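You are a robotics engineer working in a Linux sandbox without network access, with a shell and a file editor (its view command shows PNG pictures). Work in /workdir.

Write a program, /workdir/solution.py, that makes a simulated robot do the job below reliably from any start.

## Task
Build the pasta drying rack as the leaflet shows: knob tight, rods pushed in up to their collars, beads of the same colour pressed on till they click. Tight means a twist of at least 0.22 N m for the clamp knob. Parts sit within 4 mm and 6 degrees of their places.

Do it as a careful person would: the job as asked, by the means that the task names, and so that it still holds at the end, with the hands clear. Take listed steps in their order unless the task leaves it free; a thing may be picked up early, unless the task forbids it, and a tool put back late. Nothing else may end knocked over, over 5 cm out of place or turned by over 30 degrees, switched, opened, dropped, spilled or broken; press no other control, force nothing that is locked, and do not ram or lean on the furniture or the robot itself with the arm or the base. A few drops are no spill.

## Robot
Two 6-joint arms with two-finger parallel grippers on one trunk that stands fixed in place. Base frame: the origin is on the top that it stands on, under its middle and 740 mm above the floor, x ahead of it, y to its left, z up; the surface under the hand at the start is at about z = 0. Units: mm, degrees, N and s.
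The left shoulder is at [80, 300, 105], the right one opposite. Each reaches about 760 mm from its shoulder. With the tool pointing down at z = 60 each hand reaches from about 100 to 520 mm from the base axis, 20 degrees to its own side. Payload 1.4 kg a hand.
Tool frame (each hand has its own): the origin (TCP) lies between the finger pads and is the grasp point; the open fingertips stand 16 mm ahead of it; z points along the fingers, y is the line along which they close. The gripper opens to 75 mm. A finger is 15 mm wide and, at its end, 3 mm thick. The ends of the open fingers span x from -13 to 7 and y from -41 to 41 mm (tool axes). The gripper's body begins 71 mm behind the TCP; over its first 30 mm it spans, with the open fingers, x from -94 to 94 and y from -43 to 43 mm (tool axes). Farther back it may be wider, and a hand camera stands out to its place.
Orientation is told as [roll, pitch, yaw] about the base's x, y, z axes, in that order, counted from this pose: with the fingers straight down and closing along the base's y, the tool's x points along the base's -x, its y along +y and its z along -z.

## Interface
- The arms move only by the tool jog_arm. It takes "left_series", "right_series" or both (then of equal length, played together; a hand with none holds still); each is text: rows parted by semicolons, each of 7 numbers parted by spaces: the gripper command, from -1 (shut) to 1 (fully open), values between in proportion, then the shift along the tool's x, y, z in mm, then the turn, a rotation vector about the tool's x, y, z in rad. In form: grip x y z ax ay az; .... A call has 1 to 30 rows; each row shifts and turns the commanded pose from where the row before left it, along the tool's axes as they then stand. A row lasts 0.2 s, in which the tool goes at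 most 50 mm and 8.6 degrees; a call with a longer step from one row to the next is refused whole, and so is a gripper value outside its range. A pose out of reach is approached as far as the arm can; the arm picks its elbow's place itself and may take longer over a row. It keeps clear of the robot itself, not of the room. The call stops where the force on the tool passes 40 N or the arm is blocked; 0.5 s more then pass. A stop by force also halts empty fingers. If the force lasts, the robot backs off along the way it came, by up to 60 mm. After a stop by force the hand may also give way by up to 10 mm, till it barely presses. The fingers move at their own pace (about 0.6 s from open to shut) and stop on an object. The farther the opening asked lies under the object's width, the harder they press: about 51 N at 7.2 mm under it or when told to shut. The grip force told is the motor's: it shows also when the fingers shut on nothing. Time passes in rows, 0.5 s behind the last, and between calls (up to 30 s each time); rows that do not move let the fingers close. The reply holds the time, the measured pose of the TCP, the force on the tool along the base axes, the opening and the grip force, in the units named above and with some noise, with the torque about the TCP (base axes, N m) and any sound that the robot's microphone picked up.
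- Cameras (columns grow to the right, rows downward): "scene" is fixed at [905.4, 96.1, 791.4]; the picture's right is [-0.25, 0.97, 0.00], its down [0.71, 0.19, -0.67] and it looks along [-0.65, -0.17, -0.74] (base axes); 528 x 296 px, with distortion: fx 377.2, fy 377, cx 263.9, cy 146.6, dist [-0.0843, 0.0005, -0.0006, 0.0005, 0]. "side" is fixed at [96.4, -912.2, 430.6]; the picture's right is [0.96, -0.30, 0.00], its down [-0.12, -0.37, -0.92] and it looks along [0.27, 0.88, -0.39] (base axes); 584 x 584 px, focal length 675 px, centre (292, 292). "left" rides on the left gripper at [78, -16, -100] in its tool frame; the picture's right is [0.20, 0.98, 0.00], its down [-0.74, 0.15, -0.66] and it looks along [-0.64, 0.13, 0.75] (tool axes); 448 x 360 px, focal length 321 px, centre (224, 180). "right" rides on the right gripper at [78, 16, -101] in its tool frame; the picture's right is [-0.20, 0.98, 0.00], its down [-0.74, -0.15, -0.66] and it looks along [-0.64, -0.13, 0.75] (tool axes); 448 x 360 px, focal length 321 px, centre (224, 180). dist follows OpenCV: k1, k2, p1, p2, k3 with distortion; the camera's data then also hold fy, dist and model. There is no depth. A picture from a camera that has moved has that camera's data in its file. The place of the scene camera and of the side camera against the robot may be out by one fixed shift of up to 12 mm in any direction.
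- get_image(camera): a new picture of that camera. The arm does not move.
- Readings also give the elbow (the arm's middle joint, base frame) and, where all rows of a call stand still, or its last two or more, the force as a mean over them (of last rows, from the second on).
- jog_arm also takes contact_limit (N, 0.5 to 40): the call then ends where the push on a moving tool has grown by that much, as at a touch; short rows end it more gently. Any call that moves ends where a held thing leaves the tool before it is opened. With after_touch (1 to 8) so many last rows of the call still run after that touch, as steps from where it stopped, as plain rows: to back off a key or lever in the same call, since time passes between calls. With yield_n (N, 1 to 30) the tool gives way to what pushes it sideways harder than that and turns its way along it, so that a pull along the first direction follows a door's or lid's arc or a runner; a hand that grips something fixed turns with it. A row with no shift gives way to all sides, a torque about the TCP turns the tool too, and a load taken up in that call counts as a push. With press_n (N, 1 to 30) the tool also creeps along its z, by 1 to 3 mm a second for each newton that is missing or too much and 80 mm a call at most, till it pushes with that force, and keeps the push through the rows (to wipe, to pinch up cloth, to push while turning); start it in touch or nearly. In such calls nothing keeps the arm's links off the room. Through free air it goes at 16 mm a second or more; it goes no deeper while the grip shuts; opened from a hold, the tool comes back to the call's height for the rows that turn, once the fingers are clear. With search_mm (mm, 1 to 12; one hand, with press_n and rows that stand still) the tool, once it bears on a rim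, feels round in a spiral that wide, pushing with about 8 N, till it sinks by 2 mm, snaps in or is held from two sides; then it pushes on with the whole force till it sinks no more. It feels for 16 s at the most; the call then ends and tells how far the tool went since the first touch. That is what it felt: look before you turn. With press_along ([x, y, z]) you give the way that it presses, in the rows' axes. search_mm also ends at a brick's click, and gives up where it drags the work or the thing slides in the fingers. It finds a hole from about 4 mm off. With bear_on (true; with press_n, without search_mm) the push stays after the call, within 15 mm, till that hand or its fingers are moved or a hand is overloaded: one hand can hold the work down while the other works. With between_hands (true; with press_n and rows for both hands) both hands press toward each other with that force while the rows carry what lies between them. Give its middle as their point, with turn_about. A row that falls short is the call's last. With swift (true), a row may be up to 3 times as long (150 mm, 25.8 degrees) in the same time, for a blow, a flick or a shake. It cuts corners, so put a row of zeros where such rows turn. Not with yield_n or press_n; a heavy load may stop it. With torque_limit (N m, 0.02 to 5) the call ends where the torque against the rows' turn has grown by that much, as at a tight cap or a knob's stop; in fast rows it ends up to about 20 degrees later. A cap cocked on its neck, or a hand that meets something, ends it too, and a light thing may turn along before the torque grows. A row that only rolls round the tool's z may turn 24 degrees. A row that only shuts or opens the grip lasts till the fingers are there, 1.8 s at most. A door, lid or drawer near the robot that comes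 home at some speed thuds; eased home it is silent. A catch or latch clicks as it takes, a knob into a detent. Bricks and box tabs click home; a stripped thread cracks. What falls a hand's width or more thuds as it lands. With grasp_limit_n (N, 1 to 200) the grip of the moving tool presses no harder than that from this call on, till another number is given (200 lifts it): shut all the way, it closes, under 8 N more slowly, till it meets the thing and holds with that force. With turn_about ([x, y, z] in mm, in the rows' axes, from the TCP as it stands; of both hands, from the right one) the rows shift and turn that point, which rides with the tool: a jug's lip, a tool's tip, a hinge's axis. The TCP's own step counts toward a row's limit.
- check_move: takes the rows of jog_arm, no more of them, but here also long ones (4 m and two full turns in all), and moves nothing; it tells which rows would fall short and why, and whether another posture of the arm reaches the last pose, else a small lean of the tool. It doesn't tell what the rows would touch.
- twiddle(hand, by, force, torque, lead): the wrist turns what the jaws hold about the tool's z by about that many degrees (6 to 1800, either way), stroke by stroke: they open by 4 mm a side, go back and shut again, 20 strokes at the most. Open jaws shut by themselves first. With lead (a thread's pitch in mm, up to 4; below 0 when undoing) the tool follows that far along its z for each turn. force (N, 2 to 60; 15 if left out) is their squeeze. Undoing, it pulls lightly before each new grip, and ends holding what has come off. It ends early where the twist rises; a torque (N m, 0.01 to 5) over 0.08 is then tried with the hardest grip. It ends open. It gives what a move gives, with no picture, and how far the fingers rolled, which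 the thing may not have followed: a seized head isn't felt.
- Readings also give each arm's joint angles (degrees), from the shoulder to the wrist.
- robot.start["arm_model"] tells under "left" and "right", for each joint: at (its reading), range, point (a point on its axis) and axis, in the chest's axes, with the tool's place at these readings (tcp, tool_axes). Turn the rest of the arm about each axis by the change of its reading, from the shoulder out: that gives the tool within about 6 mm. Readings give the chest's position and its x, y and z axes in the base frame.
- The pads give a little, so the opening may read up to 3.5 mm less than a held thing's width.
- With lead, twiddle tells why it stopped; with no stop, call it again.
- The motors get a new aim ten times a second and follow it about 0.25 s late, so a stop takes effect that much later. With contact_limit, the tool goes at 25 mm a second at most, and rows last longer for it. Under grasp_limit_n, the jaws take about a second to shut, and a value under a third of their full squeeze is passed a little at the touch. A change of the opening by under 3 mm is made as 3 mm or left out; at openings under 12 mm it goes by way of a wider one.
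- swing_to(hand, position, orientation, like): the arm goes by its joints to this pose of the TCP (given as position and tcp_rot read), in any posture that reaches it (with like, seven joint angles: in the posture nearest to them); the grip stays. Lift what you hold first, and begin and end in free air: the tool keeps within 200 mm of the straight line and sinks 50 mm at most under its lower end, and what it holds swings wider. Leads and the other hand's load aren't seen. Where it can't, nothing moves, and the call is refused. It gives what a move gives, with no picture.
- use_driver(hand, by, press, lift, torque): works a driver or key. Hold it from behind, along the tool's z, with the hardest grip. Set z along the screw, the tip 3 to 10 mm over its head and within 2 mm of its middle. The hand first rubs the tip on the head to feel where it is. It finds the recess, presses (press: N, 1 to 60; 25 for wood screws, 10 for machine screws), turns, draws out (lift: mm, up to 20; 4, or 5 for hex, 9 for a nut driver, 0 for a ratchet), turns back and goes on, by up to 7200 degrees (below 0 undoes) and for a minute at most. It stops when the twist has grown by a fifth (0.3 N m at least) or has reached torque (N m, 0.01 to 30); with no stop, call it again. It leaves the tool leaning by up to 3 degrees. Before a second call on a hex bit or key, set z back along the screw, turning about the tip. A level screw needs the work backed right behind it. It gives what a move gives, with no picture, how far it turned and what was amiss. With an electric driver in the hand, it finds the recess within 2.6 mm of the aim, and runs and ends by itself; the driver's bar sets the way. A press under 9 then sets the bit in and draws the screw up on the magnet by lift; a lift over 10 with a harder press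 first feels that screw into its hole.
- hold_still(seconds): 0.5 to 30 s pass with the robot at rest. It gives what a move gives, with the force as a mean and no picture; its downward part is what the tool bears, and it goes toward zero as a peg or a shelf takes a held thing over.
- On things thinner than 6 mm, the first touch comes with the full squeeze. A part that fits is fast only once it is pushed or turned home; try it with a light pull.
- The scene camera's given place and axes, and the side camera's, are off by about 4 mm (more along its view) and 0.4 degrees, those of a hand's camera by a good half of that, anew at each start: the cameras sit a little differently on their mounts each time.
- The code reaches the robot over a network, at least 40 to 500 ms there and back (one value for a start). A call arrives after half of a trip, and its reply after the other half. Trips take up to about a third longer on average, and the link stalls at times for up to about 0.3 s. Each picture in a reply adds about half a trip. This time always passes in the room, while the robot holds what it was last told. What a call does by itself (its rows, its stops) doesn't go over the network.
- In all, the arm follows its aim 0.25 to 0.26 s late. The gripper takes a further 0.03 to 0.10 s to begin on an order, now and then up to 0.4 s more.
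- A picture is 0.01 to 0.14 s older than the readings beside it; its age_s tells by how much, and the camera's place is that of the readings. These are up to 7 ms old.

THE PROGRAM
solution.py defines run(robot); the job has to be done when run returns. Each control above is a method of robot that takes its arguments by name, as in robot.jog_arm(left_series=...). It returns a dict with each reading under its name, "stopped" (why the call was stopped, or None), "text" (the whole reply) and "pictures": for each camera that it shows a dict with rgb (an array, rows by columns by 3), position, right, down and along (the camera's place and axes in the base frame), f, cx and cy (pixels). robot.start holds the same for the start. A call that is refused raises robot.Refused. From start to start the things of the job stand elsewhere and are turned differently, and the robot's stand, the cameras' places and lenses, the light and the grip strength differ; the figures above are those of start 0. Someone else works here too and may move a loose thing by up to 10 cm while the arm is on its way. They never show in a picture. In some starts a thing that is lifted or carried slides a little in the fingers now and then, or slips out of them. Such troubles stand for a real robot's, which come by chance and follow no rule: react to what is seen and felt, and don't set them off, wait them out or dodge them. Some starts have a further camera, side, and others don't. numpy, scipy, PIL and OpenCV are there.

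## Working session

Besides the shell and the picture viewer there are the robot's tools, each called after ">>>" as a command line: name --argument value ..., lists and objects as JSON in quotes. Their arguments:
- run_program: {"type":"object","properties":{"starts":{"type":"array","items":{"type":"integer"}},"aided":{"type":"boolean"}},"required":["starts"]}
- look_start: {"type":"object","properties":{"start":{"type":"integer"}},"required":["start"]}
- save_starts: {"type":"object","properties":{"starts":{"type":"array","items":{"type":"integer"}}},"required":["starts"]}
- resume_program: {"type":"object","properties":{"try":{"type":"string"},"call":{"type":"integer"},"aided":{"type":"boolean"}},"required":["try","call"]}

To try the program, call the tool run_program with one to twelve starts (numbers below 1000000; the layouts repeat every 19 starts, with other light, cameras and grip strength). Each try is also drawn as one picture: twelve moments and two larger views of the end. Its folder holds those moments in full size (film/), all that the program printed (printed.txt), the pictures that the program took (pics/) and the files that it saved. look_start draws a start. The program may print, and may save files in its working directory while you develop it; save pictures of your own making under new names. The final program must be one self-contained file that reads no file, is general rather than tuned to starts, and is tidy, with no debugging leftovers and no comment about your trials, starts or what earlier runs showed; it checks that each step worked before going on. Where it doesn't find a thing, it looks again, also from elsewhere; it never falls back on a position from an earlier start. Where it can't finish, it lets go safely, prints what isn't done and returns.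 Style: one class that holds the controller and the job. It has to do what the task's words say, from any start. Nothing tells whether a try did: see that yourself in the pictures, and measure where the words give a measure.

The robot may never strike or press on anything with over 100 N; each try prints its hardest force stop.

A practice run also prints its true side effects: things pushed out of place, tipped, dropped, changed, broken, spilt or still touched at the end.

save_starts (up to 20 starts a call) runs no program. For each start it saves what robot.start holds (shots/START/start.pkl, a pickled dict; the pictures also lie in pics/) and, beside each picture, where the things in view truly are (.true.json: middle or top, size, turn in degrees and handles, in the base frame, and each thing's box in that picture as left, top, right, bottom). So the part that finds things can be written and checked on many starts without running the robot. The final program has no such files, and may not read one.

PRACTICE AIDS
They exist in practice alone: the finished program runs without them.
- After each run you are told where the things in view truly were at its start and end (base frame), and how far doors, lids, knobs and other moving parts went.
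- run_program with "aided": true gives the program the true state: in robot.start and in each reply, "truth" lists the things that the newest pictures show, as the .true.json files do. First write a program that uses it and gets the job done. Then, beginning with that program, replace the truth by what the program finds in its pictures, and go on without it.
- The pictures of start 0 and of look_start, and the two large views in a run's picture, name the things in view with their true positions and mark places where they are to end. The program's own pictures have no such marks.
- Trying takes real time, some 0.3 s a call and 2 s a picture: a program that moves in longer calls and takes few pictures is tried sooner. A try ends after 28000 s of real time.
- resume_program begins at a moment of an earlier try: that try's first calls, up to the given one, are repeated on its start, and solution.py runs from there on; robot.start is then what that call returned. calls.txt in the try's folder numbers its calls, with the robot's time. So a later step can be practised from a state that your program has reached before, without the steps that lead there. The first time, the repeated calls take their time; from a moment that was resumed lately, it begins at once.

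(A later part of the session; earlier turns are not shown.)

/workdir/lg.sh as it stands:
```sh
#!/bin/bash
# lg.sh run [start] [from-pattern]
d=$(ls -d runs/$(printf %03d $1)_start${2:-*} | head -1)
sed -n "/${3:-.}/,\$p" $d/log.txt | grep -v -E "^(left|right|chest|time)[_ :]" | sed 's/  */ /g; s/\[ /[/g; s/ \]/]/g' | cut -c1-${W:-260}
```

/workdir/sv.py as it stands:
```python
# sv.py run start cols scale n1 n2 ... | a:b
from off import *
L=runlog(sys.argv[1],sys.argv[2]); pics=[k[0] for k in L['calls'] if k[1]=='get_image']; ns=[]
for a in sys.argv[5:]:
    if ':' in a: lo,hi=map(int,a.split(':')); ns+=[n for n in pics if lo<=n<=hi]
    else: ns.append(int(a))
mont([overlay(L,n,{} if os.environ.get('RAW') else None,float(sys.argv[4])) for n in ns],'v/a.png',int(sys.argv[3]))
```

>>> run_program --starts '[100,101,102,103,104,105,106,107,108,109,110,111]'

```text
start 100: the program ran to its end; ended at 1209 s after 622 calls; force stops 0; side effects: none; picture: runs/037_start100/film.png
truly, at the start (base frame, mm): pasta rack base middle [312.0, -37.0, 15.0], turned -83.0 degrees; pasta rack post middle [413.0, 276.0, 95.0], turned -90.0 degrees; pasta rack beam middle [332.0, 112.0, 29.0], turned -90.0 degrees; clamp disc middle [358.0, 276.0, 22.0], turned -90.0 degrees; red drying rod middle [316.0, -284.0, 29.0], turned 2.0 degrees; yellow drying rod middle [366.0, -283.0, 29.0], turned 2.0 degrees; green drying rod middle [416.0, -281.0, 29.0], turned 2.0 degrees; blue drying rod middle [266.0, -286.0, 29.0], turned 2.0 degrees; clamp knob middle [349.0, 204.0, 31.0], turned -55.0 degrees; red end bead middle [248.0, 202.0, 26.0], turned 159.0 degrees; yellow end bead middle [303.0, 202.0, 26.0], turned 159.0 degrees; green end bead middle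 [248.0, 277.0, 26.0], turned 159.0 degrees; blue end bead middle [303.0, 277.0, 26.0], turned 159.0 degrees; rod holder middle [340.0, -284.0, 15.0], turned -88.0 degrees; pasta rack parts holder middle [332.0, 192.0, 9.0], turned -90.0 degrees; pasta drying rack leaflet middle [565.0, -40.0, 133.0], turned -90.0 degrees
truly, at the end (base frame, mm): pasta rack base middle [313.0, -36.0, 15.0], turned -83.0 degrees; pasta rack post middle [312.0, -36.0, 99.0], turned -83.0 degrees; pasta rack beam middle [313.0, -36.0, 151.0], turned -84.0 degrees; clamp disc middle [313.0, -37.0, 170.0], turned -154.0 degrees; red drying rod middle [225.0, -45.0, 150.0], turned -175.0 degrees; yellow drying rod middle [271.0, -41.0, 150.0], turned -174.0 degrees; green drying rod middle [354.0, -33.0, 150.0], turned 7.0 degrees; blue drying rod middle [401.0, -28.0, 150.0], turned -174.0 degrees; clamp knob middle [312.0, -36.0, 191.0], turned -174.0 degrees; red end bead middle [213.0, 73.0, 150.0], turned -175.0 degrees; yellow end bead middle [257.0, 77.0, 150.0], turned 180.0 degrees; green end bead middle [341.0, 86.0, 150.0], turned 9.0 degrees; blue end bead middle [389.0, 91.0, 150.0], turned 166.0 degrees; rod holder middle [342.0, -283.0, 15.0], turned -88.0 degrees; pasta rack parts holder middle [332.0, 192.0, 9.0], turned -90.0 degrees; pasta drying rack leaflet middle [565.0, -40.0, 133.0], turned -90.0 degrees
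calls 622 pics 163 cpu 233

start 101: the program ran to its end; ended at 1060 s after 615 calls; force stops 0; side effects: none; picture: runs/037_start101/film.png
truly, at the start (base frame, mm): pasta rack base middle [387.0, -1.0, 15.0], turned -93.0 degrees; pasta rack post middle [452.0, 331.0, 95.0], turned -86.0 degrees; pasta rack beam middle [385.0, 160.0, 29.0], turned -86.0 degrees; clamp disc middle [491.0, 264.0, 22.0], turned 158.0 degrees; red drying rod middle [369.0, -305.0, 29.0], turned -3.0 degrees; yellow drying rod middle [419.0, -308.0, 29.0], turned -3.0 degrees; green drying rod middle [469.0, -311.0, 29.0], turned -3.0 degrees; blue drying rod middle [319.0, -302.0, 29.0], turned -3.0 degrees; clamp knob middle [396.0, 239.0, 31.0], turned -30.0 degrees; red end bead middle [293.0, 244.0, 26.0], turned 164.0 degrees; yellow end bead middle [348.0, 248.0, 26.0], turned 164.0 degrees; green end bead middle [288.0, 318.0, 26.0], turned 164.0 degrees; blue end bead middle [342.0, 322.0, 26.0], turned 164.0 degrees; rod holder middle [393.0, -306.0, 15.0], turned -93.0 degrees; pasta rack parts holder middle [379.0, 240.0, 9.0], turned -86.0 degrees; pasta drying rack leaflet middle [617.0, -1.0, 133.0], turned -91.0 degrees
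truly, at the end (base frame, mm): pasta rack base middle [387.0, 0.0, 15.0], turned -93.0 degrees; pasta rack post middle [387.0, -1.0, 99.0], turned -94.0 degrees; pasta rack beam middle [387.0, -1.0, 151.0], turned -95.0 degrees; clamp disc middle [387.0, -1.0, 170.0], turned 100.0 degrees; red drying rod middle [299.0, 7.0, 150.0], turned -5.0 degrees; yellow drying rod middle [345.0, 3.0, 150.0], turned -4.0 degrees; green drying rod middle [429.0, -5.0, 150.0], turned -4.0 degrees; blue drying rod middle [475.0, -9.0, 150.0], turned 174.0 degrees; clamp knob middle [387.0, -1.0, 191.0], turned -139.0 degrees; red end bead middle [310.0, 126.0, 150.0], turned -3.0 degrees; yellow end bead middle [355.0, 122.0, 150.0], turned -4.0 degrees; green end bead middle [437.0, 114.0, 150.0], turned 176.0 degrees; blue end bead middle [488.0, 109.0, 150.0], turned 174.0 degrees; rod holder middle [393.0, -306.0, 15.0], turned -93.0 degrees; pasta rack parts holder middle [379.0, 240.0, 9.0], turned -86.0 degrees
calls 615 pics 163 cpu 159

start 102: the program ran to its end; ended at 1138 s after 639 calls; force stops 0; side effects: none; picture: runs/037_start102/film.png
truly, at the start (base frame, mm): pasta rack base middle [365.0, 19.0, 15.0], turned -96.0 degrees; pasta rack post middle [460.0, 330.0, 95.0], turned -89.0 degrees; pasta rack beam middle [384.0, 164.0, 29.0], turned -89.0 degrees; clamp disc middle [405.0, 329.0, 22.0], turned -89.0 degrees; red drying rod middle [373.0, -308.0, 29.0], turned -1.0 degrees; yellow drying rod middle [423.0, -308.0, 29.0], turned -1.0 degrees; green drying rod middle [473.0, -309.0, 29.0], turned -1.0 degrees; blue drying rod middle [323.0, -307.0, 29.0], turned -1.0 degrees; clamp knob middle [449.0, 236.0, 31.0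], turned 77.0 degrees; red end bead middle [297.0, 252.0, 26.0], turned 161.0 degrees; yellow end bead middle [352.0, 253.0, 26.0], turned 161.0 degrees; green end bead middle [295.0, 327.0, 26.0], turned 161.0 degrees; blue end bead middle [350.0, 328.0, 26.0], turned 161.0 degrees; rod holder middle [398.0, -308.0, 15.0], turned -91.0 degrees; pasta rack parts holder middle [382.0, 244.0, 9.0], turned -89.0 degrees; tier draining tray middle [430.0, -290.0, -199.0], turned -90.0 degrees
truly, at the end (base frame, mm): pasta rack base middle [366.0, 19.0, 15.0], turned -96.0 degrees; pasta rack post middle [366.0, 19.0, 99.0], turned -97.0 degrees; pasta rack beam middle [366.0, 19.0, 151.0], turned -98.0 degrees; clamp disc middle [366.0, 18.0, 170.0], turned -148.0 degrees; red drying rod middle [279.0, 31.0, 150.0], turned -8.0 degrees; yellow drying rod middle [324.0, 24.0, 150.0], turned -8.0 degrees; green drying rod middle [408.0, 13.0, 150.0], turned -7.0 degrees; blue drying rod middle [453.0, 6.0, 150.0], turned 171.0 degrees; clamp knob middle [366.0, 19.0, 191.0], turned -33.0 degrees; red end bead middle [295.0, 149.0, 150.0], turned 172.0 degrees; yellow end bead middle [341.0, 142.0, 150.0], turned 172.0 degrees; green end bead middle [423.0, 131.0, 150.0], turned 172.0 degrees; blue end bead middle [472.0, 124.0, 150.0], turned 171.0 degrees; rod holder middle [399.0, -308.0, 15.0], turned -90.0 degrees; pasta rack parts holder middle [382.0, 244.0, 9.0], turned -89.0 degrees; tier draining tray middle [430.0, -290.0, -199.0], turned -90.0 degrees
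Trouble: the disc is not where it was
calls 639 pics 172 cpu 188

start 103: the program ran to its end; ended at 1181 s after 671 calls; force stops 0; side effects: none; picture: runs/037_start103/film.png
truly, at the start (base frame, mm): pasta rack base middle [304.0, -96.0, 15.0], turned -88.0 degrees; pasta rack post middle [457.0, 221.0, 95.0], turned -92.0 degrees; pasta rack beam middle [338.0, 83.0, 29.0], turned 93.0 degrees; clamp disc middle [402.0, 223.0, 22.0], turned -92.0 degrees; red drying rod middle [356.0, -361.0, 29.0], turned 9.0 degrees; yellow drying rod middle [406.0, -353.0, 29.0], turned 9.0 degrees; green drying rod middle [455.0, -345.0, 29.0], turned 9.0 degrees; blue drying rod middle [307.0, -369.0, 29.0], turned 9.0 degrees; clamp knob middle [487.0, 166.0, 31.0], turned 122.0 degrees; red end bead middle [290.0, 152.0, 26.0], turned 157.0 degrees; yellow end bead middle [344.0, 150.0, 26.0], turned 157.0 degrees; green end bead middle [293.0, 227.0, 26.0], turned 157.0 degrees; blue end bead middle [347.0, 225.0, 26.0], turned 157.0 degrees; rod holder middle [380.0, -357.0, 15.0], turned -81.0 degrees; pasta rack parts holder middle [374.0, 139.0, 9.0], turned -92.0 degrees; pasta drying rack leaflet middle [615.0, -90.0, 133.0], turned -90.0 degrees
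truly, at the end (base frame, mm): pasta rack base middle [304.0, -96.0, 15.0], turned -89.0 degrees; pasta rack post middle [303.0, -96.0, 99.0], turned -89.0 degrees; pasta rack beam middle [303.0, -96.0, 151.0], turned -90.0 degrees; clamp disc middle [303.0, -95.0, 170.0], turned -144.0 degrees; red drying rod middle [215.0, -96.0, 150.0], turned -180.0 degrees; yellow drying rod middle [261.0, -96.0, 150.0], turned 0.0 degrees; green drying rod middle [345.0, -96.0, 150.0], turned 1.0 degrees; blue drying rod middle [391.0, -96.0, 150.0], turned 180.0 degrees; clamp knob middle [303.0, -96.0, 191.0], turned 4.0 degrees; red end bead middle [215.0, 23.0, 150.0], turned 1.0 degrees; yellow end bead middle [260.0, 23.0, 150.0], turned 2.0 degrees; green end bead middle [344.0, 23.0, 150.0], turned 1.0 degrees; blue end bead middle [392.0, 23.0, 150.0], turned 1.0 degrees; rod holder middle [380.0, -357.0, 15.0], turned -81.0 degrees; pasta rack parts holder middle [374.0, 139.0, 9.0], turned -92.0 degrees; pasta drying rack leaflet middle [615.0, -90.0, 133.0], turned -90.0 degrees
Trouble: the knob is not where it was
calls 671 pics 185 cpu 240

start 104: the program ran to its end; ended at 3372 s after 1022 calls; force stops 0; side effects: none; picture: runs/037_start104/film.png
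truly, at the start (base frame, mm): pasta rack base middle [246.0, -32.0, 15.0], turned 97.0 degrees; pasta rack post middle [415.0, 279.0, 95.0], turned -92.0 degrees; pasta rack beam middle [316.0, 139.0, 29.0], turned 83.0 degrees; clamp disc middle [360.0, 282.0, 22.0], turned -92.0 degrees; red drying rod middle [318.0, -324.0, 29.0], turned 4.0 degrees; yellow drying rod middle [368.0, -320.0, 29.0], turned 4.0 degrees; green drying rod middle [418.0, -316.0, 29.0], turned 4.0 degrees; blue drying rod middle [268.0, -328.0, 29.0], turned 4.0 degrees; clamp knob middle [542.0, 236.0, 15.0], turned 85.0 degrees; red end bead middle [247.0, 211.0, 26.0], turned 157.0 degrees; yellow end bead middle [302.0, 209.0, 26.0], turned 157.0 degrees; green end bead middle [250.0, 286.0, 26.0], turned 157.0 degrees; blue end bead middle [305.0, 284.0, 26.0], turned 157.0 degrees; rod holder middle [343.0, -322.0, 15.0], turned -86.0 degrees; pasta rack parts holder middle [331.0, 198.0, 9.0], turned -92.0 degrees; pasta drying rack leaflet middle [565.0, -40.0, 133.0], turned -90.0 degrees
truly, at the end (base frame, mm): pasta rack base middle [253.0, -21.0, 15.0], turned 91.0 degrees; pasta rack post middle [253.0, -21.0, 99.0], turned -90.0 degrees; pasta rack beam middle [253.0, -20.0, 151.0], turned -91.0 degrees; clamp disc middle [253.0, -20.0, 170.0], turned -163.0 degrees; red drying rod middle [165.0, -20.0, 150.0], turned 0.0 degrees; yellow drying rod middle [211.0, -20.0, 150.0], turned -1.0 degrees; green drying rod middle [295.0, -21.0, 150.0], turned 0.0 degrees; blue drying rod middle [341.0, -22.0, 150.0], turned -1.0 degrees; clamp knob middle [253.0, -21.0, 191.0], turned 120.0 degrees; red end bead middle [165.0, 100.0, 150.0], turned 2.0 degrees; yellow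 end bead middle [214.0, 99.0, 150.0], turned -1.0 degrees; green end bead middle [295.0, 98.0, 150.0], turned 0.0 degrees; blue end bead middle [344.0, 97.0, 150.0], turned -1.0 degrees; rod holder middle [342.0, -322.0, 15.0], turned -86.0 degrees; pasta rack parts holder middle [331.0, 198.0, 9.0], turned -92.0 degrees; pasta drying rack leaflet middle [565.0, -40.0, 133.0], turned -90.0 degrees
Trouble: the knob is nowhere to be seen
Trouble: the knob is nowhere to be seen
Trouble: the knob is nowhere to be seen
Trouble: the knob is nowhere to be seen
Trouble: the knob is not where it was
calls 1022 pics 316 cpu 1462

start 105: the program ran to its end; ended at 1140 s after 624 calls; force stops 0; side effects: none; picture: runs/037_start105/film.png
truly, at the start (base frame, mm): pasta rack base middle [278.0, 11.0, 15.0], turned -81.0 degrees; pasta rack post middle [407.0, 335.0, 95.0], turned -87.0 degrees; pasta rack beam middle [337.0, 165.0, 29.0], turned -87.0 degrees; clamp disc middle [352.0, 331.0, 22.0], turned -87.0 degrees; red drying rod middle [299.0, -261.0, 29.0], turned 11.0 degrees; yellow drying rod middle [348.0, -252.0, 29.0], turned 11.0 degrees; green drying rod middle [397.0, -243.0, 29.0], turned 11.0 degrees; blue drying rod middle [250.0, -271.0, 29.0], turned 11.0 degrees; clamp knob middle [382.0, 228.0, 31.0], turned -102.0 degrees; red end bead middle [247.0, 250.0, 26.0], turned 163.0 degrees; yellow end bead middle [301.0, 253.0, 26.0], turned 163.0 degrees; green end bead middle [242.0, 325.0, 26.0], turned 163.0 degrees; blue end bead middle [297.0, 328.0, 26.0], turned 163.0 degrees; pasta rack parts holder middle [332.0, 245.0, 9.0], turned -87.0 degrees; rod holder middle [323.0, -257.0, 15.0], turned -79.0 degrees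; pasta drying rack leaflet middle [565.0, 10.0, 133.0], turned -90.0 degrees
truly, at the end (base frame, mm): pasta rack base middle [278.0, 11.0, 15.0], turned -82.0 degrees; pasta rack post middle [279.0, 11.0, 99.0], turned -83.0 degrees; pasta rack beam middle [279.0, 11.0, 151.0], turned -83.0 degrees; clamp disc middle [279.0, 11.0, 170.0], turned -149.0 degrees; red drying rod middle [191.0, 1.0, 150.0], turned 8.0 degrees; yellow drying rod middle [237.0, 6.0, 150.0], turned -173.0 degrees; green drying rod middle [320.0, 15.0, 150.0], turned 7.0 degrees; blue drying rod middle [366.0, 21.0, 150.0], turned -174.0 degrees; clamp knob middle [279.0, 11.0, 191.0], turned 142.0 degrees; red end bead middle [175.0, 119.0, 150.0], turned 9.0 degrees; yellow end bead middle [221.0, 124.0, 150.0], turned 9.0 degrees; green end bead middle [307.0, 134.0, 150.0], turned -175.0 degrees; blue end bead middle [352.0, 139.0, 150.0], turned -175.0 degrees; rod holder middle [324.0, -257.0, 15.0], turned -79.0 degrees; pasta rack parts holder middle [332.0, 245.0, 9.0], turned -87.0 degrees
calls 624 pics 165 cpu 171

start 106: the program ran to its end; ended at 1268 s after 658 calls; force stops 0; side effects: none; picture: runs/037_start106/film.png
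truly, at the start (base frame, mm): pasta rack base middle [370.0, -91.0, 15.0], turned -85.0 degrees; pasta rack post middle [452.0, 232.0, 95.0], turned -91.0 degrees; pasta rack beam middle [371.0, 67.0, 29.0], turned -90.0 degrees; clamp disc middle [397.0, 232.0, 22.0], turned -90.0 degrees; red drying rod middle [369.0, -388.0, 29.0], turned -3.0 degrees; yellow drying rod middle [419.0, -390.0, 29.0], turned -3.0 degrees; green drying rod middle [469.0, -392.0, 29.0], turned -3.0 degrees; blue drying rod middle [319.0, -385.0, 29.0], turned -3.0 degrees; clamp knob middle [389.0, 142.0, 31.0], turned 39.0 degrees; red end bead middle [286.0, 158.0, 26.0], turned 159.0 degrees; yellow end bead middle [341.0, 158.0, 26.0], turned 159.0 degrees; green end bead middle [287.0, 233.0, 26.0], turned 159.0 degrees; blue end bead middle [342.0, 233.0, 26.0], turned 159.0 degrees; pasta rack parts holder middle [371.0, 147.0, 9.0], turned -90.0 degrees; rod holder middle [393.0, -389.0, 15.0], turned -93.0 degrees; pasta drying rack leaflet middle [615.0, -90.0, 133.0], turned -90.0 degrees
truly, at the end (base frame, mm): pasta rack base middle [370.0, -91.0, 15.0], turned -85.0 degrees; pasta rack post middle [370.0, -91.0, 99.0], turned -86.0 degrees; pasta rack beam middle [370.0, -91.0, 151.0], turned -87.0 degrees; clamp disc middle [370.0, -91.0, 170.0], turned -140.0 degrees; red drying rod middle [282.0, -95.0, 150.0], turned 3.0 degrees; yellow drying rod middle [328.0, -93.0, 150.0], turned 4.0 degrees; green drying rod middle [412.0, -89.0, 150.0], turned 2.0 degrees; blue drying rod middle [457.0, -87.0, 150.0], turned 1.0 degrees; clamp knob middle [370.0, -91.0, 191.0], turned -69.0 degrees; red end bead middle [275.0, 24.0, 150.0], turned 7.0 degrees; yellow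 end bead middle [320.0, 26.0, 150.0], turned 7.0 degrees; green end bead middle [407.0, 30.0, 150.0], turned 3.0 degrees; blue end bead middle [455.0, 32.0, 150.0], turned 2.0 degrees; rod holder middle [394.0, -389.0, 15.0], turned -93.0 degrees; pasta rack parts holder middle [371.0, 147.0, 9.0], turned -90.0 degrees; pasta drying rack leaflet middle [615.0, -90.0, 133.0], turned -90.0 degrees
Trouble: the green bead did not click
calls 658 pics 171 cpu 191

start 107: the program ran to its end; ended at 1267 s after 638 calls; force stops 0; side effects: none; picture: runs/037_start107/film.png
truly, at the start (base frame, mm): pasta rack base middle [348.0, -32.0, 15.0], turned -86.0 degrees; pasta rack post middle [475.0, 280.0, 95.0], turned -90.0 degrees; pasta rack beam middle [395.0, 115.0, 29.0], turned -90.0 degrees; clamp disc middle [417.0, 291.0, 22.0], turned 14.0 degrees; red drying rod middle [359.0, -285.0, 29.0], turned 4.0 degrees; yellow drying rod middle [409.0, -281.0, 29.0], turned 4.0 degrees; green drying rod middle [459.0, -278.0, 29.0], turned 4.0 degrees; blue drying rod middle [309.0, -288.0, 29.0], turned 4.0 degrees; clamp knob middle [468.0, 179.0, 31.0], turned 144.0 degrees; red end bead middle [310.0, 205.0, 26.0], turned 160.0 degrees; yellow end bead middle [365.0, 205.0, 26.0], turned 160.0 degrees; green end bead middle [310.0, 280.0, 26.0], turned 160.0 degrees; blue end bead middle [365.0, 280.0, 26.0], turned 160.0 degrees; rod holder middle [383.0, -283.0, 15.0], turned -86.0 degrees; pasta rack parts holder middle [395.0, 195.0, 9.0], turned -90.0 degrees; pasta drying rack leaflet middle [615.0, -40.0, 133.0], turned -90.0 degrees
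truly, at the end (base frame, mm): pasta rack base middle [348.0, -32.0, 15.0], turned -86.0 degrees; pasta rack post middle [348.0, -32.0, 99.0], turned -87.0 degrees; pasta rack beam middle [348.0, -32.0, 151.0], turned -87.0 degrees; clamp disc middle [348.0, -31.0, 170.0], turned -52.0 degrees; red drying rod middle [261.0, -36.0, 150.0], turned 3.0 degrees; yellow drying rod middle [307.0, -34.0, 150.0], turned -177.0 degrees; green drying rod middle [390.0, -30.0, 150.0], turned 3.0 degrees; blue drying rod middle [436.0, -28.0, 150.0], turned -177.0 degrees; clamp knob middle [348.0, -32.0, 191.0], turned 24.0 degrees; red end bead middle [255.0, 83.0, 150.0], turned 16.0 degrees; yellow end bead middle [300.0, 85.0, 150.0], turned -178.0 degrees; green end bead middle [384.0, 89.0, 150.0], turned -178.0 degrees; blue end bead middle [430.0, 91.0, 150.0], turned -179.0 degrees; rod holder middle [384.0, -283.0, 15.0], turned -86.0 degrees; pasta rack parts holder middle [395.0, 195.0, 9.0], turned -90.0 degrees
calls 638 pics 169 cpu 194

start 108: the program ran to its end; ended at 1396 s after 646 calls; force stops 0; side effects: none; picture: runs/037_start108/film.png
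truly, at the start (base frame, mm): pasta rack base middle [305.0, -79.0, 15.0], turned -90.0 degrees; pasta rack post middle [418.0, 250.0, 95.0], turned -88.0 degrees; pasta rack beam middle [266.0, 73.0, 29.0], turned -99.0 degrees; clamp disc middle [417.0, 85.0, 22.0], turned 97.0 degrees; red drying rod middle [308.0, -393.0, 29.0], turned -9.0 degrees; yellow drying rod middle [357.0, -401.0, 29.0], turned -9.0 degrees; green drying rod middle [407.0, -409.0, 29.0], turned -9.0 degrees; blue drying rod middle [259.0, -385.0, 29.0], turned -9.0 degrees; clamp knob middle [423.0, 159.0, 31.0], turned -71.0 degrees; red end bead middle [255.0, 170.0, 26.0], turned 162.0 degrees; yellow end bead middle [310.0, 171.0, 26.0], turned 162.0 degrees; green end bead middle [253.0, 245.0, 26.0], turned 162.0 degrees; blue end bead middle [308.0, 246.0, 26.0], turned 162.0 degrees; rod holder middle [332.0, -397.0, 15.0], turned -99.0 degrees; pasta rack parts holder middle [340.0, 162.0, 9.0], turned -88.0 degrees; pasta drying rack leaflet middle [565.0, -90.0, 133.0], turned -90.0 degrees
truly, at the end (base frame, mm): pasta rack base middle [305.0, -78.0, 15.0], turned -90.0 degrees; pasta rack post middle [305.0, -78.0, 99.0], turned -91.0 degrees; pasta rack beam middle [305.0, -78.0, 151.0], turned -92.0 degrees; clamp disc middle [305.0, -78.0, 170.0], turned 56.0 degrees; red drying rod middle [217.0, -75.0, 150.0], turned 178.0 degrees; yellow drying rod middle [263.0, -77.0, 150.0], turned 178.0 degrees; green drying rod middle [347.0, -80.0, 150.0], turned -2.0 degrees; blue drying rod middle [393.0, -82.0, 150.0], turned 176.0 degrees; clamp knob middle [305.0, -78.0, 191.0], turned 168.0 degrees; red end bead middle [221.0, 44.0, 150.0], turned -1.0 degrees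; yellow end bead middle [266.0, 42.0, 150.0], turned 1.0 degrees; green end bead middle [351.0, 39.0, 150.0], turned 177.0 degrees; blue end bead middle [400.0, 37.0, 150.0], turned -3.0 degrees; rod holder middle [334.0, -397.0, 15.0], turned -99.0 degrees; pasta rack parts holder middle [340.0, 162.0, 9.0], turned -88.0 degrees; pasta drying rack leaflet middle [565.0, -90.0, 133.0], turned -90.0 degrees
Trouble: the knob is not where it was
calls 646 pics 172 cpu 239

start 109: the program ran to its end; ended at 1371 s after 696 calls; force stops 0; side effects: none; picture: runs/037_start109/film.png
truly, at the start (base frame, mm): pasta rack base middle [371.0, -100.0, 15.0], turned -96.0 degrees; pasta rack post middle [461.0, 227.0, 95.0], turned -96.0 degrees; pasta rack beam middle [335.0, 48.0, 29.0], turned -87.0 degrees; clamp disc middle [501.0, 173.0, 18.0], turned 12.0 degrees; red drying rod middle [351.0, -398.0, 29.0], turned 11.0 degrees; yellow drying rod middle [400.0, -388.0, 29.0], turned 11.0 degrees; green drying rod middle [449.0, -378.0, 29.0], turned 11.0 degrees; blue drying rod middle [302.0, -408.0, 29.0], turned 11.0 degrees; clamp knob middle [411.0, 177.0, 31.0], turned -4.0 degrees; red end bead middle [289.0, 169.0, 26.0], turned 154.0 degrees; yellow end bead middle [343.0, 164.0, 26.0], turned 154.0 degrees; green end bead middle [296.0, 244.0, 26.0], turned 154.0 degrees; blue end bead middle [351.0, 238.0, 26.0], turned 154.0 degrees; rod holder middle [375.0, -393.0, 15.0], turned -79.0 degrees; pasta rack parts holder middle [372.0, 151.0, 9.0], turned -96.0 degrees; pasta drying rack leaflet middle [615.0, -90.0, 133.0], turned -90.0 degrees
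truly, at the end (base frame, mm): pasta rack base middle [371.0, -100.0, 15.0], turned -96.0 degrees; pasta rack post middle [371.0, -100.0, 99.0], turned -96.0 degrees; pasta rack beam middle [371.0, -100.0, 151.0], turned -97.0 degrees; clamp disc middle [370.0, -100.0, 170.0], turned 69.0 degrees; red drying rod middle [284.0, -89.0, 150.0], turned 172.0 degrees; yellow drying rod middle [329.0, -95.0, 150.0], turned -7.0 degrees; green drying rod middle [412.0, -106.0, 150.0], turned 173.0 degrees; blue drying rod middle [458.0, -112.0, 150.0], turned -8.0 degrees; clamp knob middle [371.0, -100.0, 191.0], turned -70.0 degrees; red end bead middle [299.0, 29.0, 150.0], turned 130.0 degrees; yellow end bead middle [344.0, 23.0, 150.0], turned -7.0 degrees; green end bead middle [427.0, 13.0, 150.0], turned 173.0 degrees; blue end bead middle [476.0, 6.0, 150.0], turned 172.0 degrees; rod holder middle [374.0, -394.0, 15.0], turned -79.0 degrees; pasta rack parts holder middle [372.0, 151.0, 9.0], turned -96.0 degrees
Trouble: the disc is not where it was
Trouble: there is no way to lay the green rod down
Trouble: there is no way to lay the green rod down
Trouble: the yellow bead is not where it was
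calls 696 pics 189 cpu 350

start 110: the program ran to its end; ended at 1243 s after 675 calls; force stops 0; side effects: none; picture: runs/037_start110/film.png
truly, at the start (base frame, mm): pasta rack base middle [273.0, -34.0, 15.0], turned 104.0 degrees; pasta rack post middle [475.0, 280.0, 95.0], turned -90.0 degrees; pasta rack beam middle [395.0, 115.0, 29.0], turned -90.0 degrees; clamp disc middle [431.0, 216.0, 22.0], turned 147.0 degrees; red drying rod middle [354.0, -315.0, 29.0], turned 5.0 degrees; yellow drying rod middle [404.0, -311.0, 29.0], turned 5.0 degrees; green drying rod middle [454.0, -307.0, 29.0], turned 5.0 degrees; blue drying rod middle [305.0, -319.0, 29.0], turned 5.0 degrees; clamp knob middle [504.0, 207.0, 31.0], turned 156.0 degrees; red end bead middle [310.0, 205.0, 26.0], turned 160.0 degrees; yellow end bead middle [365.0, 205.0, 26.0], turned 160.0 degrees; green end bead middle [310.0, 280.0, 26.0], turned 160.0 degrees; blue end bead middle [365.0, 280.0, 26.0], turned 160.0 degrees; rod holder middle [379.0, -313.0, 15.0], turned -85.0 degrees; pasta rack parts holder middle [395.0, 195.0, 9.0], turned -90.0 degrees; pasta drying rack leaflet middle [615.0, -40.0, 133.0], turned -90.0 degrees
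truly, at the end (base frame, mm): pasta rack base middle [273.0, -34.0, 15.0], turned 104.0 degrees; pasta rack post middle [273.0, -34.0, 99.0], turned -77.0 degrees; pasta rack beam middle [273.0, -34.0, 151.0], turned -78.0 degrees; clamp disc middle [273.0, -34.0, 170.0], turned 93.0 degrees; red drying rod middle [187.0, -53.0, 150.0], turned -167.0 degrees; yellow drying rod middle [232.0, -43.0, 150.0], turned -167.0 degrees; green drying rod middle [315.0, -27.0, 150.0], turned 12.0 degrees; blue drying rod middle [360.0, -16.0, 150.0], turned -168.0 degrees; clamp knob middle [273.0, -34.0, 191.0], turned 33.0 degrees; red end bead middle [161.0, 64.0, 150.0], turned -176.0 degrees; yellow end bead middle [206.0, 73.0, 150.0], turned -169.0 degrees; green end bead middle [290.0, 90.0, 150.0], turned 14.0 degrees; blue end bead middle [335.0, 101.0, 150.0], turned -169.0 degrees; rod holder middle [380.0, -313.0, 15.0], turned -85.0 degrees; pasta rack parts holder middle [395.0, 195.0, 9.0], turned -90.0 degrees
Trouble: the yellow bead did not click
calls 675 pics 171 cpu 202

start 111: the program ran to its end; ended at 1398 s after 698 calls; force stops 0; side effects: none; picture: runs/037_start111/film.png
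truly, at the start (base frame, mm): pasta rack base middle [222.0, -88.0, 15.0], turned -86.0 degrees; pasta rack post middle [363.0, 224.0, 95.0], turned -95.0 degrees; pasta rack beam middle [210.0, 74.0, 29.0], turned -67.0 degrees; clamp disc middle [308.0, 229.0, 22.0], turned -95.0 degrees; red drying rod middle [263.0, -342.0, 29.0], turned -2.0 degrees; yellow drying rod middle [313.0, -344.0, 29.0], turned -2.0 degrees; green drying rod middle [363.0, -346.0, 29.0], turned -2.0 degrees; blue drying rod middle [213.0, -340.0, 29.0], turned -2.0 degrees; clamp knob middle [353.0, 122.0, 31.0], turned -25.0 degrees; red end bead middle [192.0, 163.0, 26.0], turned 155.0 degrees; yellow end bead middle [247.0, 158.0, 26.0], turned 155.0 degrees; green end bead middle [198.0, 238.0, 26.0], turned 155.0 degrees; blue end bead middle [253.0, 233.0, 26.0], turned 155.0 degrees; rod holder middle [288.0, -343.0, 15.0], turned -92.0 degrees; pasta rack parts holder middle [276.0, 146.0, 9.0], turned -95.0 degrees; pasta drying rack leaflet middle [515.0, -90.0, 133.0], turned -90.0 degrees
truly, at the end (base frame, mm): pasta rack base middle [260.0, -76.0, 15.0], turned -91.0 degrees; pasta rack post middle [260.0, -76.0, 99.0], turned -91.0 degrees; pasta rack beam middle [259.0, -76.0, 151.0], turned -92.0 degrees; clamp disc middle [259.0, -76.0, 170.0], turned -148.0 degrees; red drying rod middle [172.0, -74.0, 150.0], turned 179.0 degrees; yellow drying rod middle [218.0, -75.0, 150.0], turned 179.0 degrees; green drying rod middle [301.0, -77.0, 150.0], turned -1.0 degrees; blue drying rod middle [348.0, -79.0, 150.0], turned -2.0 degrees; clamp knob middle [260.0, -76.0, 191.0], turned -131.0 degrees; red end bead middle [173.0, 45.0, 150.0], turned 179.0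 degrees; yellow end bead middle [220.0, 44.0, 150.0], turned 3.0 degrees; green end bead middle [304.0, 42.0, 150.0], turned 0.0 degrees; blue end bead middle [352.0, 40.0, 150.0], turned -1.0 degrees; rod holder middle [288.0, -343.0, 15.0], turned -92.0 degrees; pasta rack parts holder middle [276.0, 146.0, 9.0], turned -95.0 degrees; pasta drying rack leaflet middle [515.0, -90.0, 133.0], turned -90.0 degrees
Trouble: the red bead does not show in the fingers
calls 698 pics 183 cpu 306
```

```bash
cd /workdir; cat st.sh; for s in 100 101 102 103 104 105 106 107 108 109 110 111; do f=runs/037_start$s/log.txt; echo "$s snaps $(grep -c ' l .*heard: [a-z, ]*snap' $f) thuds $(grep -c 'thud' $f) other: $(grep -o 'heard: [a-z, ]*' $f | sort | uniq -c | tr '\n' ' ') stops: $(grep -c 'stopped in' $f) twist: $(awk '/STEP tighten_knob/,/END tighten_knob/' $f | grep ' 3r ' | grep 'g3[0-3]' | tail -1 | grep -o 'M\[[^]]*\]')"; done; ls runs/037_start100; tail -5 runs/037_start100/calls.txt | cut -c1-200
```

```text
#!/bin/bash
# st.sh run start : step summary
grep -E "=== (STEP|REC)|FAIL|TRUTH .|Traceback" runs/$(printf %03d $1)_start$2/log.txt | sed 's/  */ /g; s/\[ /[/g; s/=== //' | sed '2d' | cut -c1-${W:-230}
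100 snaps 4 thuds 0 other:       8 heard: snap  stops: 1 twist: M[0.1, -0.03, 0.21]
101 snaps 4 thuds 0 other:       8 heard: snap  stops: 1 twist: M[0.07, 0.05, 0.13]
102 snaps 4 thuds 0 other:       8 heard: snap  stops: 1 twist: M[0.05, 0.03, 0.07]
103 snaps 4 thuds 0 other:       8 heard: snap  stops: 1 twist: M[0.08, 0.08, 0.47]
104 snaps 4 thuds 0 other:       8 heard: snap  stops: 1 twist: M[0.09, 0.03, 0.09]
105 snaps 4 thuds 0 other:       8 heard: snap  stops: 1 twist: M[-0.08, -0.06, 0.05]
106 snaps 4 thuds 0 other:       2 heard: snap       6 heard: snap   stops: 7 twist: M[-0.02, 0.11, 0.18]
107 snaps 4 thuds 0 other:       8 heard: snap  stops: 1 twist: M[0.01, -0.05, 0.24]
108 snaps 4 thuds 0 other:       8 heard: snap  stops: 1 twist: M[0.09, 0.1, 0.5]
109 snaps 4 thuds 0 other:       8 heard: snap  stops: 1 twist: M[0.05, 0.02, 0.46]
110 snaps 4 thuds 0 other:       8 heard: snap  stops: 1 twist: M[0.03, -0.09, 0.19]
111 snaps 4 thuds 0 other:       8 heard: snap  stops: 1 twist: M[0.08, -0.01, 0.47]
calls.txt
ck_check_blue_rod.pkl
ck_check_green_rod.pkl
ck_check_red_rod.pkl
ck_check_yellow_rod.pkl
ck_fit_bead_blue_bead.pkl
ck_fit_bead_green_bead.pkl
ck_fit_bead_red_bead.pkl
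ck_fit_bead_yellow_bead.pkl
ck_fit_beam.pkl
ck_fit_blue_rod.pkl
ck_fit_disc.pkl
ck_fit_green_rod.pkl
ck_fit_post.pkl
ck_fit_red_rod.pkl
ck_fit_yellow_rod.pkl
ck_park_left.pkl
ck_park_right.pkl
ck_start_knob.pkl
ck_survey.pkl
ck_tighten_knob.pkl
film
film.png
log.pkl
log.txt
pics
printed.txt
solution.py
618 1202.7 s jog_arm
619 1202.9 s get_image
620 1205.1 s jog_arm
621 1205.3 s get_image
622 1209.3 s jog_arm
```

```bash
cd /workdir && W=200 ./lg.sh 37 104 "STEP start_knob" | grep "find knob\|FAIL\|PIC\|LAID\|LAY" | awk '{printf "%s\n", substr($0,1,150)}' | head -60; W=200 ./lg.sh 37 104 | grep -m1 "find knob"
```

```text
#161 t373 PIC left
 find knob False 7.3s [(0.23, [328, 72, 9], -150, 70), (0.22, [244, 210, 46], 0, 180), (0.2, [330, 72, 16], -150, 90), (0.2, [248, 84, 32], -30, 90)]
#163 t383 PIC left
 find knob False 7.6s [(0.35, [254, 68, 16], 30, 90), (0.33, [255, 70, 16], 31, 90), (0.33, [255, 70, 16], 31, 90), (0.27, [250, 84, 32], -30, 90)]
#165 t395 PIC left
 find knob False 4.9s [(0.16, [444, 194, 32], 60, 90), (0.14, [198, 282, 30], 0, 180), (0.13, [290, 210, 16], 0, 0), (0.12, [440, 222, 32], -30, 90)]
#167 t403 PIC left
 find knob False 7.0s [(0.26, [448, 104, 30], 0, 180), (0.24, [562, 186, 30], 0, 180), (0.21, [448, 166, 16], 0, 0), (0.16, [574, 186, 9], 180, 70)]
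#169 t412 PIC left
 find knob False 4.7s [(0.32, [510, 170, 16], 0, 90), (0.31, [528, 164, 9], 8, 70), (0.29, [522, 166, 9], 0, 70), (0.28, [526, 165, 9], 7, 70)]
#171 t421 PIC left
 find knob False 7.1s [(0.28, [230, 65, 16], 169, 90), (0.28, [230, 65, 16], 169, 90), (0.28, [228, 65, 16], 168, 90), (0.28, [214, 84, 9], -90, 70)]
#174 t435 PIC right
 find knob False 7.2s [(0.29, [238, -30, 30], 0, 0), (0.25, [416, 52, 30], 0, 180), (0.21, [400, 64, 9], -60, 70), (0.11, [408, 52, 0], 0, 0)]
#177 t452 PIC right
 find knob False 6.0s [(0.32, [60, 210, 9], 180, 70), (0.25, [214, 282, 0], 0, 0), (0.23, [218, 290, 46], 0, 180), (0.23, [206, 254, 16], 0, 0)]
#179 t463 PIC right
 find knob True 8.1s [(0.52, [440, 92, 9], -120, 70), (0.52, [438, 95, 9], -119, 70), (0.51, [450, 84, 9], -150, 70), (0.51, [448, 85, 9], -156, 70)]
#181 t475 PIC right
 find knob False 1.1s [(0.3, [447, 86, 9], -156, 70), (0.3, [446, 84, 9], -150, 70), (0.29, [442, 96, 9], -120, 70), (0.29, [440, 98, 16], -122, 90)]
#184 t484 PIC left
 find knob False 6.4s [(0.31, [281, 576, 9], -147, 70), (0.31, [281, 575, 9], -147, 70), (0.31, [281, 575, 9], -147, 70), (0.31, [278, 574, 9], -150, 
#187 t496 PIC right
 find knob False 8.3s [(0.42, [162, -86, 0], 0, 0), (0.31, [166, -82, 30], 0, 180), (0.23, [148, -62, 16], -60, 90), (0.22, [140, -54, 30], 0, 180)]
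#190 t512 PIC left
 find knob False 6.6s [(0.3, [562, 234, 9], 180, 70), (0.3, [542, 254, 9], -90, 70), (0.27, [530, 238, 30], 0, 180), (0.24, [530, 254, 16], -60, 90)]
#192 t522 PIC left
 find knob False 5.2s [(0.22, [454, 594, 16], -120, 90), (0.22, [432, 594, 16], -30, 90), (0.21, [454, 598, 16], -115, 90), (0.21, [454, 598, 16], -11
#194 t530 PIC left
 find knob False 6.2s [(0.33, [530, 254, 16], -60, 90), (0.3, [676, 348, 9], -90, 70), (0.29, [550, 254, 9], -120, 70), (0.28, [542, 214, 9], 90, 70)]
#196 t541 PIC left
 find knob False 6.2s [(0.25, [154, 586, 16], 30, 90), (0.25, [40, 562, 9], -30, 70), (0.22, [294, 554, 16], 150, 90), (0.2, [178, 562, 9], -90, 70)]
#199 t556 PIC right
 find knob False 4.7s [(0.0, [732, -50, 0], 0, 0), (0.0, [688, -54, 9], 0, 70), (0.0, [684, -54, 30], 0, 180), (0.0, [652, 124, 16], -150, 90)]
#201 t564 PIC right
 find knob False 7.5s [(0.29, [242, -244, 0], 0, 0), (0.29, [238, -224, 8], 0, 0), (0.1, [282, -78, 46], 60, 90), (0.0, [448, -224, 16], 0, 90)]
#203 t574 PIC right
 find knob False 7.4s [(0.21, [436, -224, 0], 0, 0), (0.15, [372, -260, 8], 0, 0), (0.13, [448, -82, 30], 0, 180), (0.11, [384, -248, 38], 0, 180)]
#206 t587 PIC left
 find knob False 5.6s [(0.38, [701, 362, 9], 179, 70), (0.38, [700, 362, 9], 179, 70), (0.38, [700, 362, 9], 179, 70), (0.38, [696, 360, 9], 180, 70)]
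#209 t599 PIC right
 find knob False 13.1s [(0.36, [238, -196, 0], 0, 0), (0.25, [84, -264, 9], -120, 70), (0.23, [76, -280, 30], 0, 180), (0.2, [234, -188, 38], 0, 180)]
#211 t614 PIC right
 find knob False 7.7s [(0.0, [748, -14, 0], 0, 0), (0.0, [732, -22, 30], 0, 180), (0.0, [700, -224, 9], 180, 70), (0.0, [672, -220, 30], 0, 180)]
#213 t624 PIC right
 find knob False 10.0s [(0.32, [412, -216, 8], 0, 0), (0.28, [440, -228, 16], 120, 90), (0.26, [436, -208, 17], -150, 70), (0.25, [242, -268, 8], 0, 0
#215 t635 PIC right
 find knob False 12.8s [(0.32, [412, -402, 8], 0, 0), (0.26, [376, -426, 38], 0, 180), (0.22, [372, -264, 8], 0, 0), (0.2, [392, -256, 38], 0, 180)]
#218 t652 PIC left
 find knob False 20.9s [(0.24, [290, -330, 8], 0, 0), (0.17, [218, -244, 30], 0, 180), (0.17, [40, -220, 30], 0, 180), (0.12, [214, -272, 0], 0, 0)]
#221 t669 PIC right
 find knob False 10.3s [(0.23, [612, -236, 9], 0, 70), (0.19, [644, -378, 0], 0, 0), (0.1, [514, -268, 30], 0, 180), (0.05, [652, -374, 30], 0, 180)]
#223 t680 PIC right
 find knob False 19.9s [(0.26, [250, -378, 8], 0, 0), (0.2, [364, -422, 24], 90, 90), (0.2, [278, -516, 9], -60, 70), (0.17, [384, -382, 17], -120, 70
#225 t691 PIC right
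 find knob False 15.2s [(0.2, [392, -402, 8], 0, 0), (0.14, [450, -532, 0], 0, 0), (0.1, [510, -406, 9], 0, 70), (0.09, [408, -382, 38], 0, 180)]
#227 t705 PIC right
 find knob False 23.8s [(0.3, [258, -418, 0], 0, 0), (0.3, [258, -434, 8], 0, 0), (0.15, [258, -418, 38], 0, 180), (0.15, [56, -378, 0], 0, 0)]
#229 t718 PIC right
 find knob False 16.1s [(0.22, [684, -414, 30], 0, 180), (0.21, [684, -390, 9], 180, 70), (0.13, [640, -390, 16], 0, 90), (0.12, [656, -394, 9], 150, 
 find knob False 7.4s [(0.36, [349, 283, 16], 0, 0), (0.35, [349, 283, 16], 0, 0), (0.35, [349, 283, 16], 0, 0), (0.28, [294, 71, 16], 0, 0)]
```

```bash
cd /workdir && RAW=1 python3 sv.py 37 104 3 1.5 167 169 190 194 179 31; W=200 ./lg.sh 37 104 "STEP start_knob" | grep -B1 "find knob True" | cut -c1-170
```

```text
 knob True m0.60 n56 d[-0.3 -0.6 -0.5] [-0.2 2. 0.1] -> [448. 85.9 9.2] y-155.7 t71.4
 find knob True 8.1s [(0.52, [440, 92, 9], -120, 70), (0.52, [438, 95, 9], -119, 70), (0.51, [450, 84, 9], -150, 70), (0.51, [448, 85, 9], -156, 70)]
--
 knob True m0.68 n122 d[0.3 -0.2 0.3] [-0. 0.1 0.] -> [539.6 234.8 30.] y-0.0 t180.0
 find knob True 8.9s [(0.66, [540, 235, 30], 0, 180), (0.66, [540, 235, 30], 0, 180), (0.66, [540, 235, 30], 0, 180), (0.66, [538, 238, 30], 0, 180)]
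--
 knob True m0.76 n32 d[-0. 1.4 0.5] [8.5 0.1 -0.] -> [674.7 -405.5 16.2] y-93.4 t90.0
 find knob True 5.4s [(0.62, [676, -406, 16], 90, 90), (0.61, [675, -406, 16], 82, 90), (0.61, [675, -406, 16], 82, 90), (0.61, [675, -406, 16], 82, 90)]
--
 knob True m0.67 n121 d[0.2 -0.2 0.3] [-0. 0.1 0.] -> [539.5 234. 30.] y-0.0 t180.0
 find knob True 5.5s [(0.66, [540, 234, 30], 0, 180), (0.66, [539, 234, 30], 0, 180), (0.66, [539, 234, 30], 0, 180), (0.66, [534, 234, 30], 0, 180)]
--
 knob True m0.67 n121 d[0.2 -0.2 0.2] [-0. 0.1 -0.] -> [539.6 234.3 30.] y0.0 t180.0
 find knob True 1.3s [(0.69, [541, 240, 30], 0, 180), (0.68, [540, 234, 30], 0, 180), (0.68, [540, 234, 30], 0, 180), (0.68, [540, 234, 30], 0, 180)]
--
 knob True m0.65 n103 d[0.6 -0.5 -0.3] [-0.8 -3.2 0.3] -> [348.1 182.6 25.1] y79.2 t67.1
 find knob True 11.8s [(0.64, [348, 183, 25], 79, 70), (0.64, [348, 183, 25], 79, 70), (0.64, [348, 183, 25], 78, 70), (0.63, [348, 182, 25], 76, 70)]
--
 knob True m0.65 n104 d[0.6 -0.4 -0.] [-0.8 -0.3 0.3] -> [348.3 182.1 24.7] y77.2 t67.7
 find knob True 1.7s [(0.69, [348, 182, 25], 77, 70), (0.69, [348, 182, 25], 77, 70), (0.69, [348, 182, 25], 77, 70), (0.69, [348, 182, 25], 76, 70)]
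```

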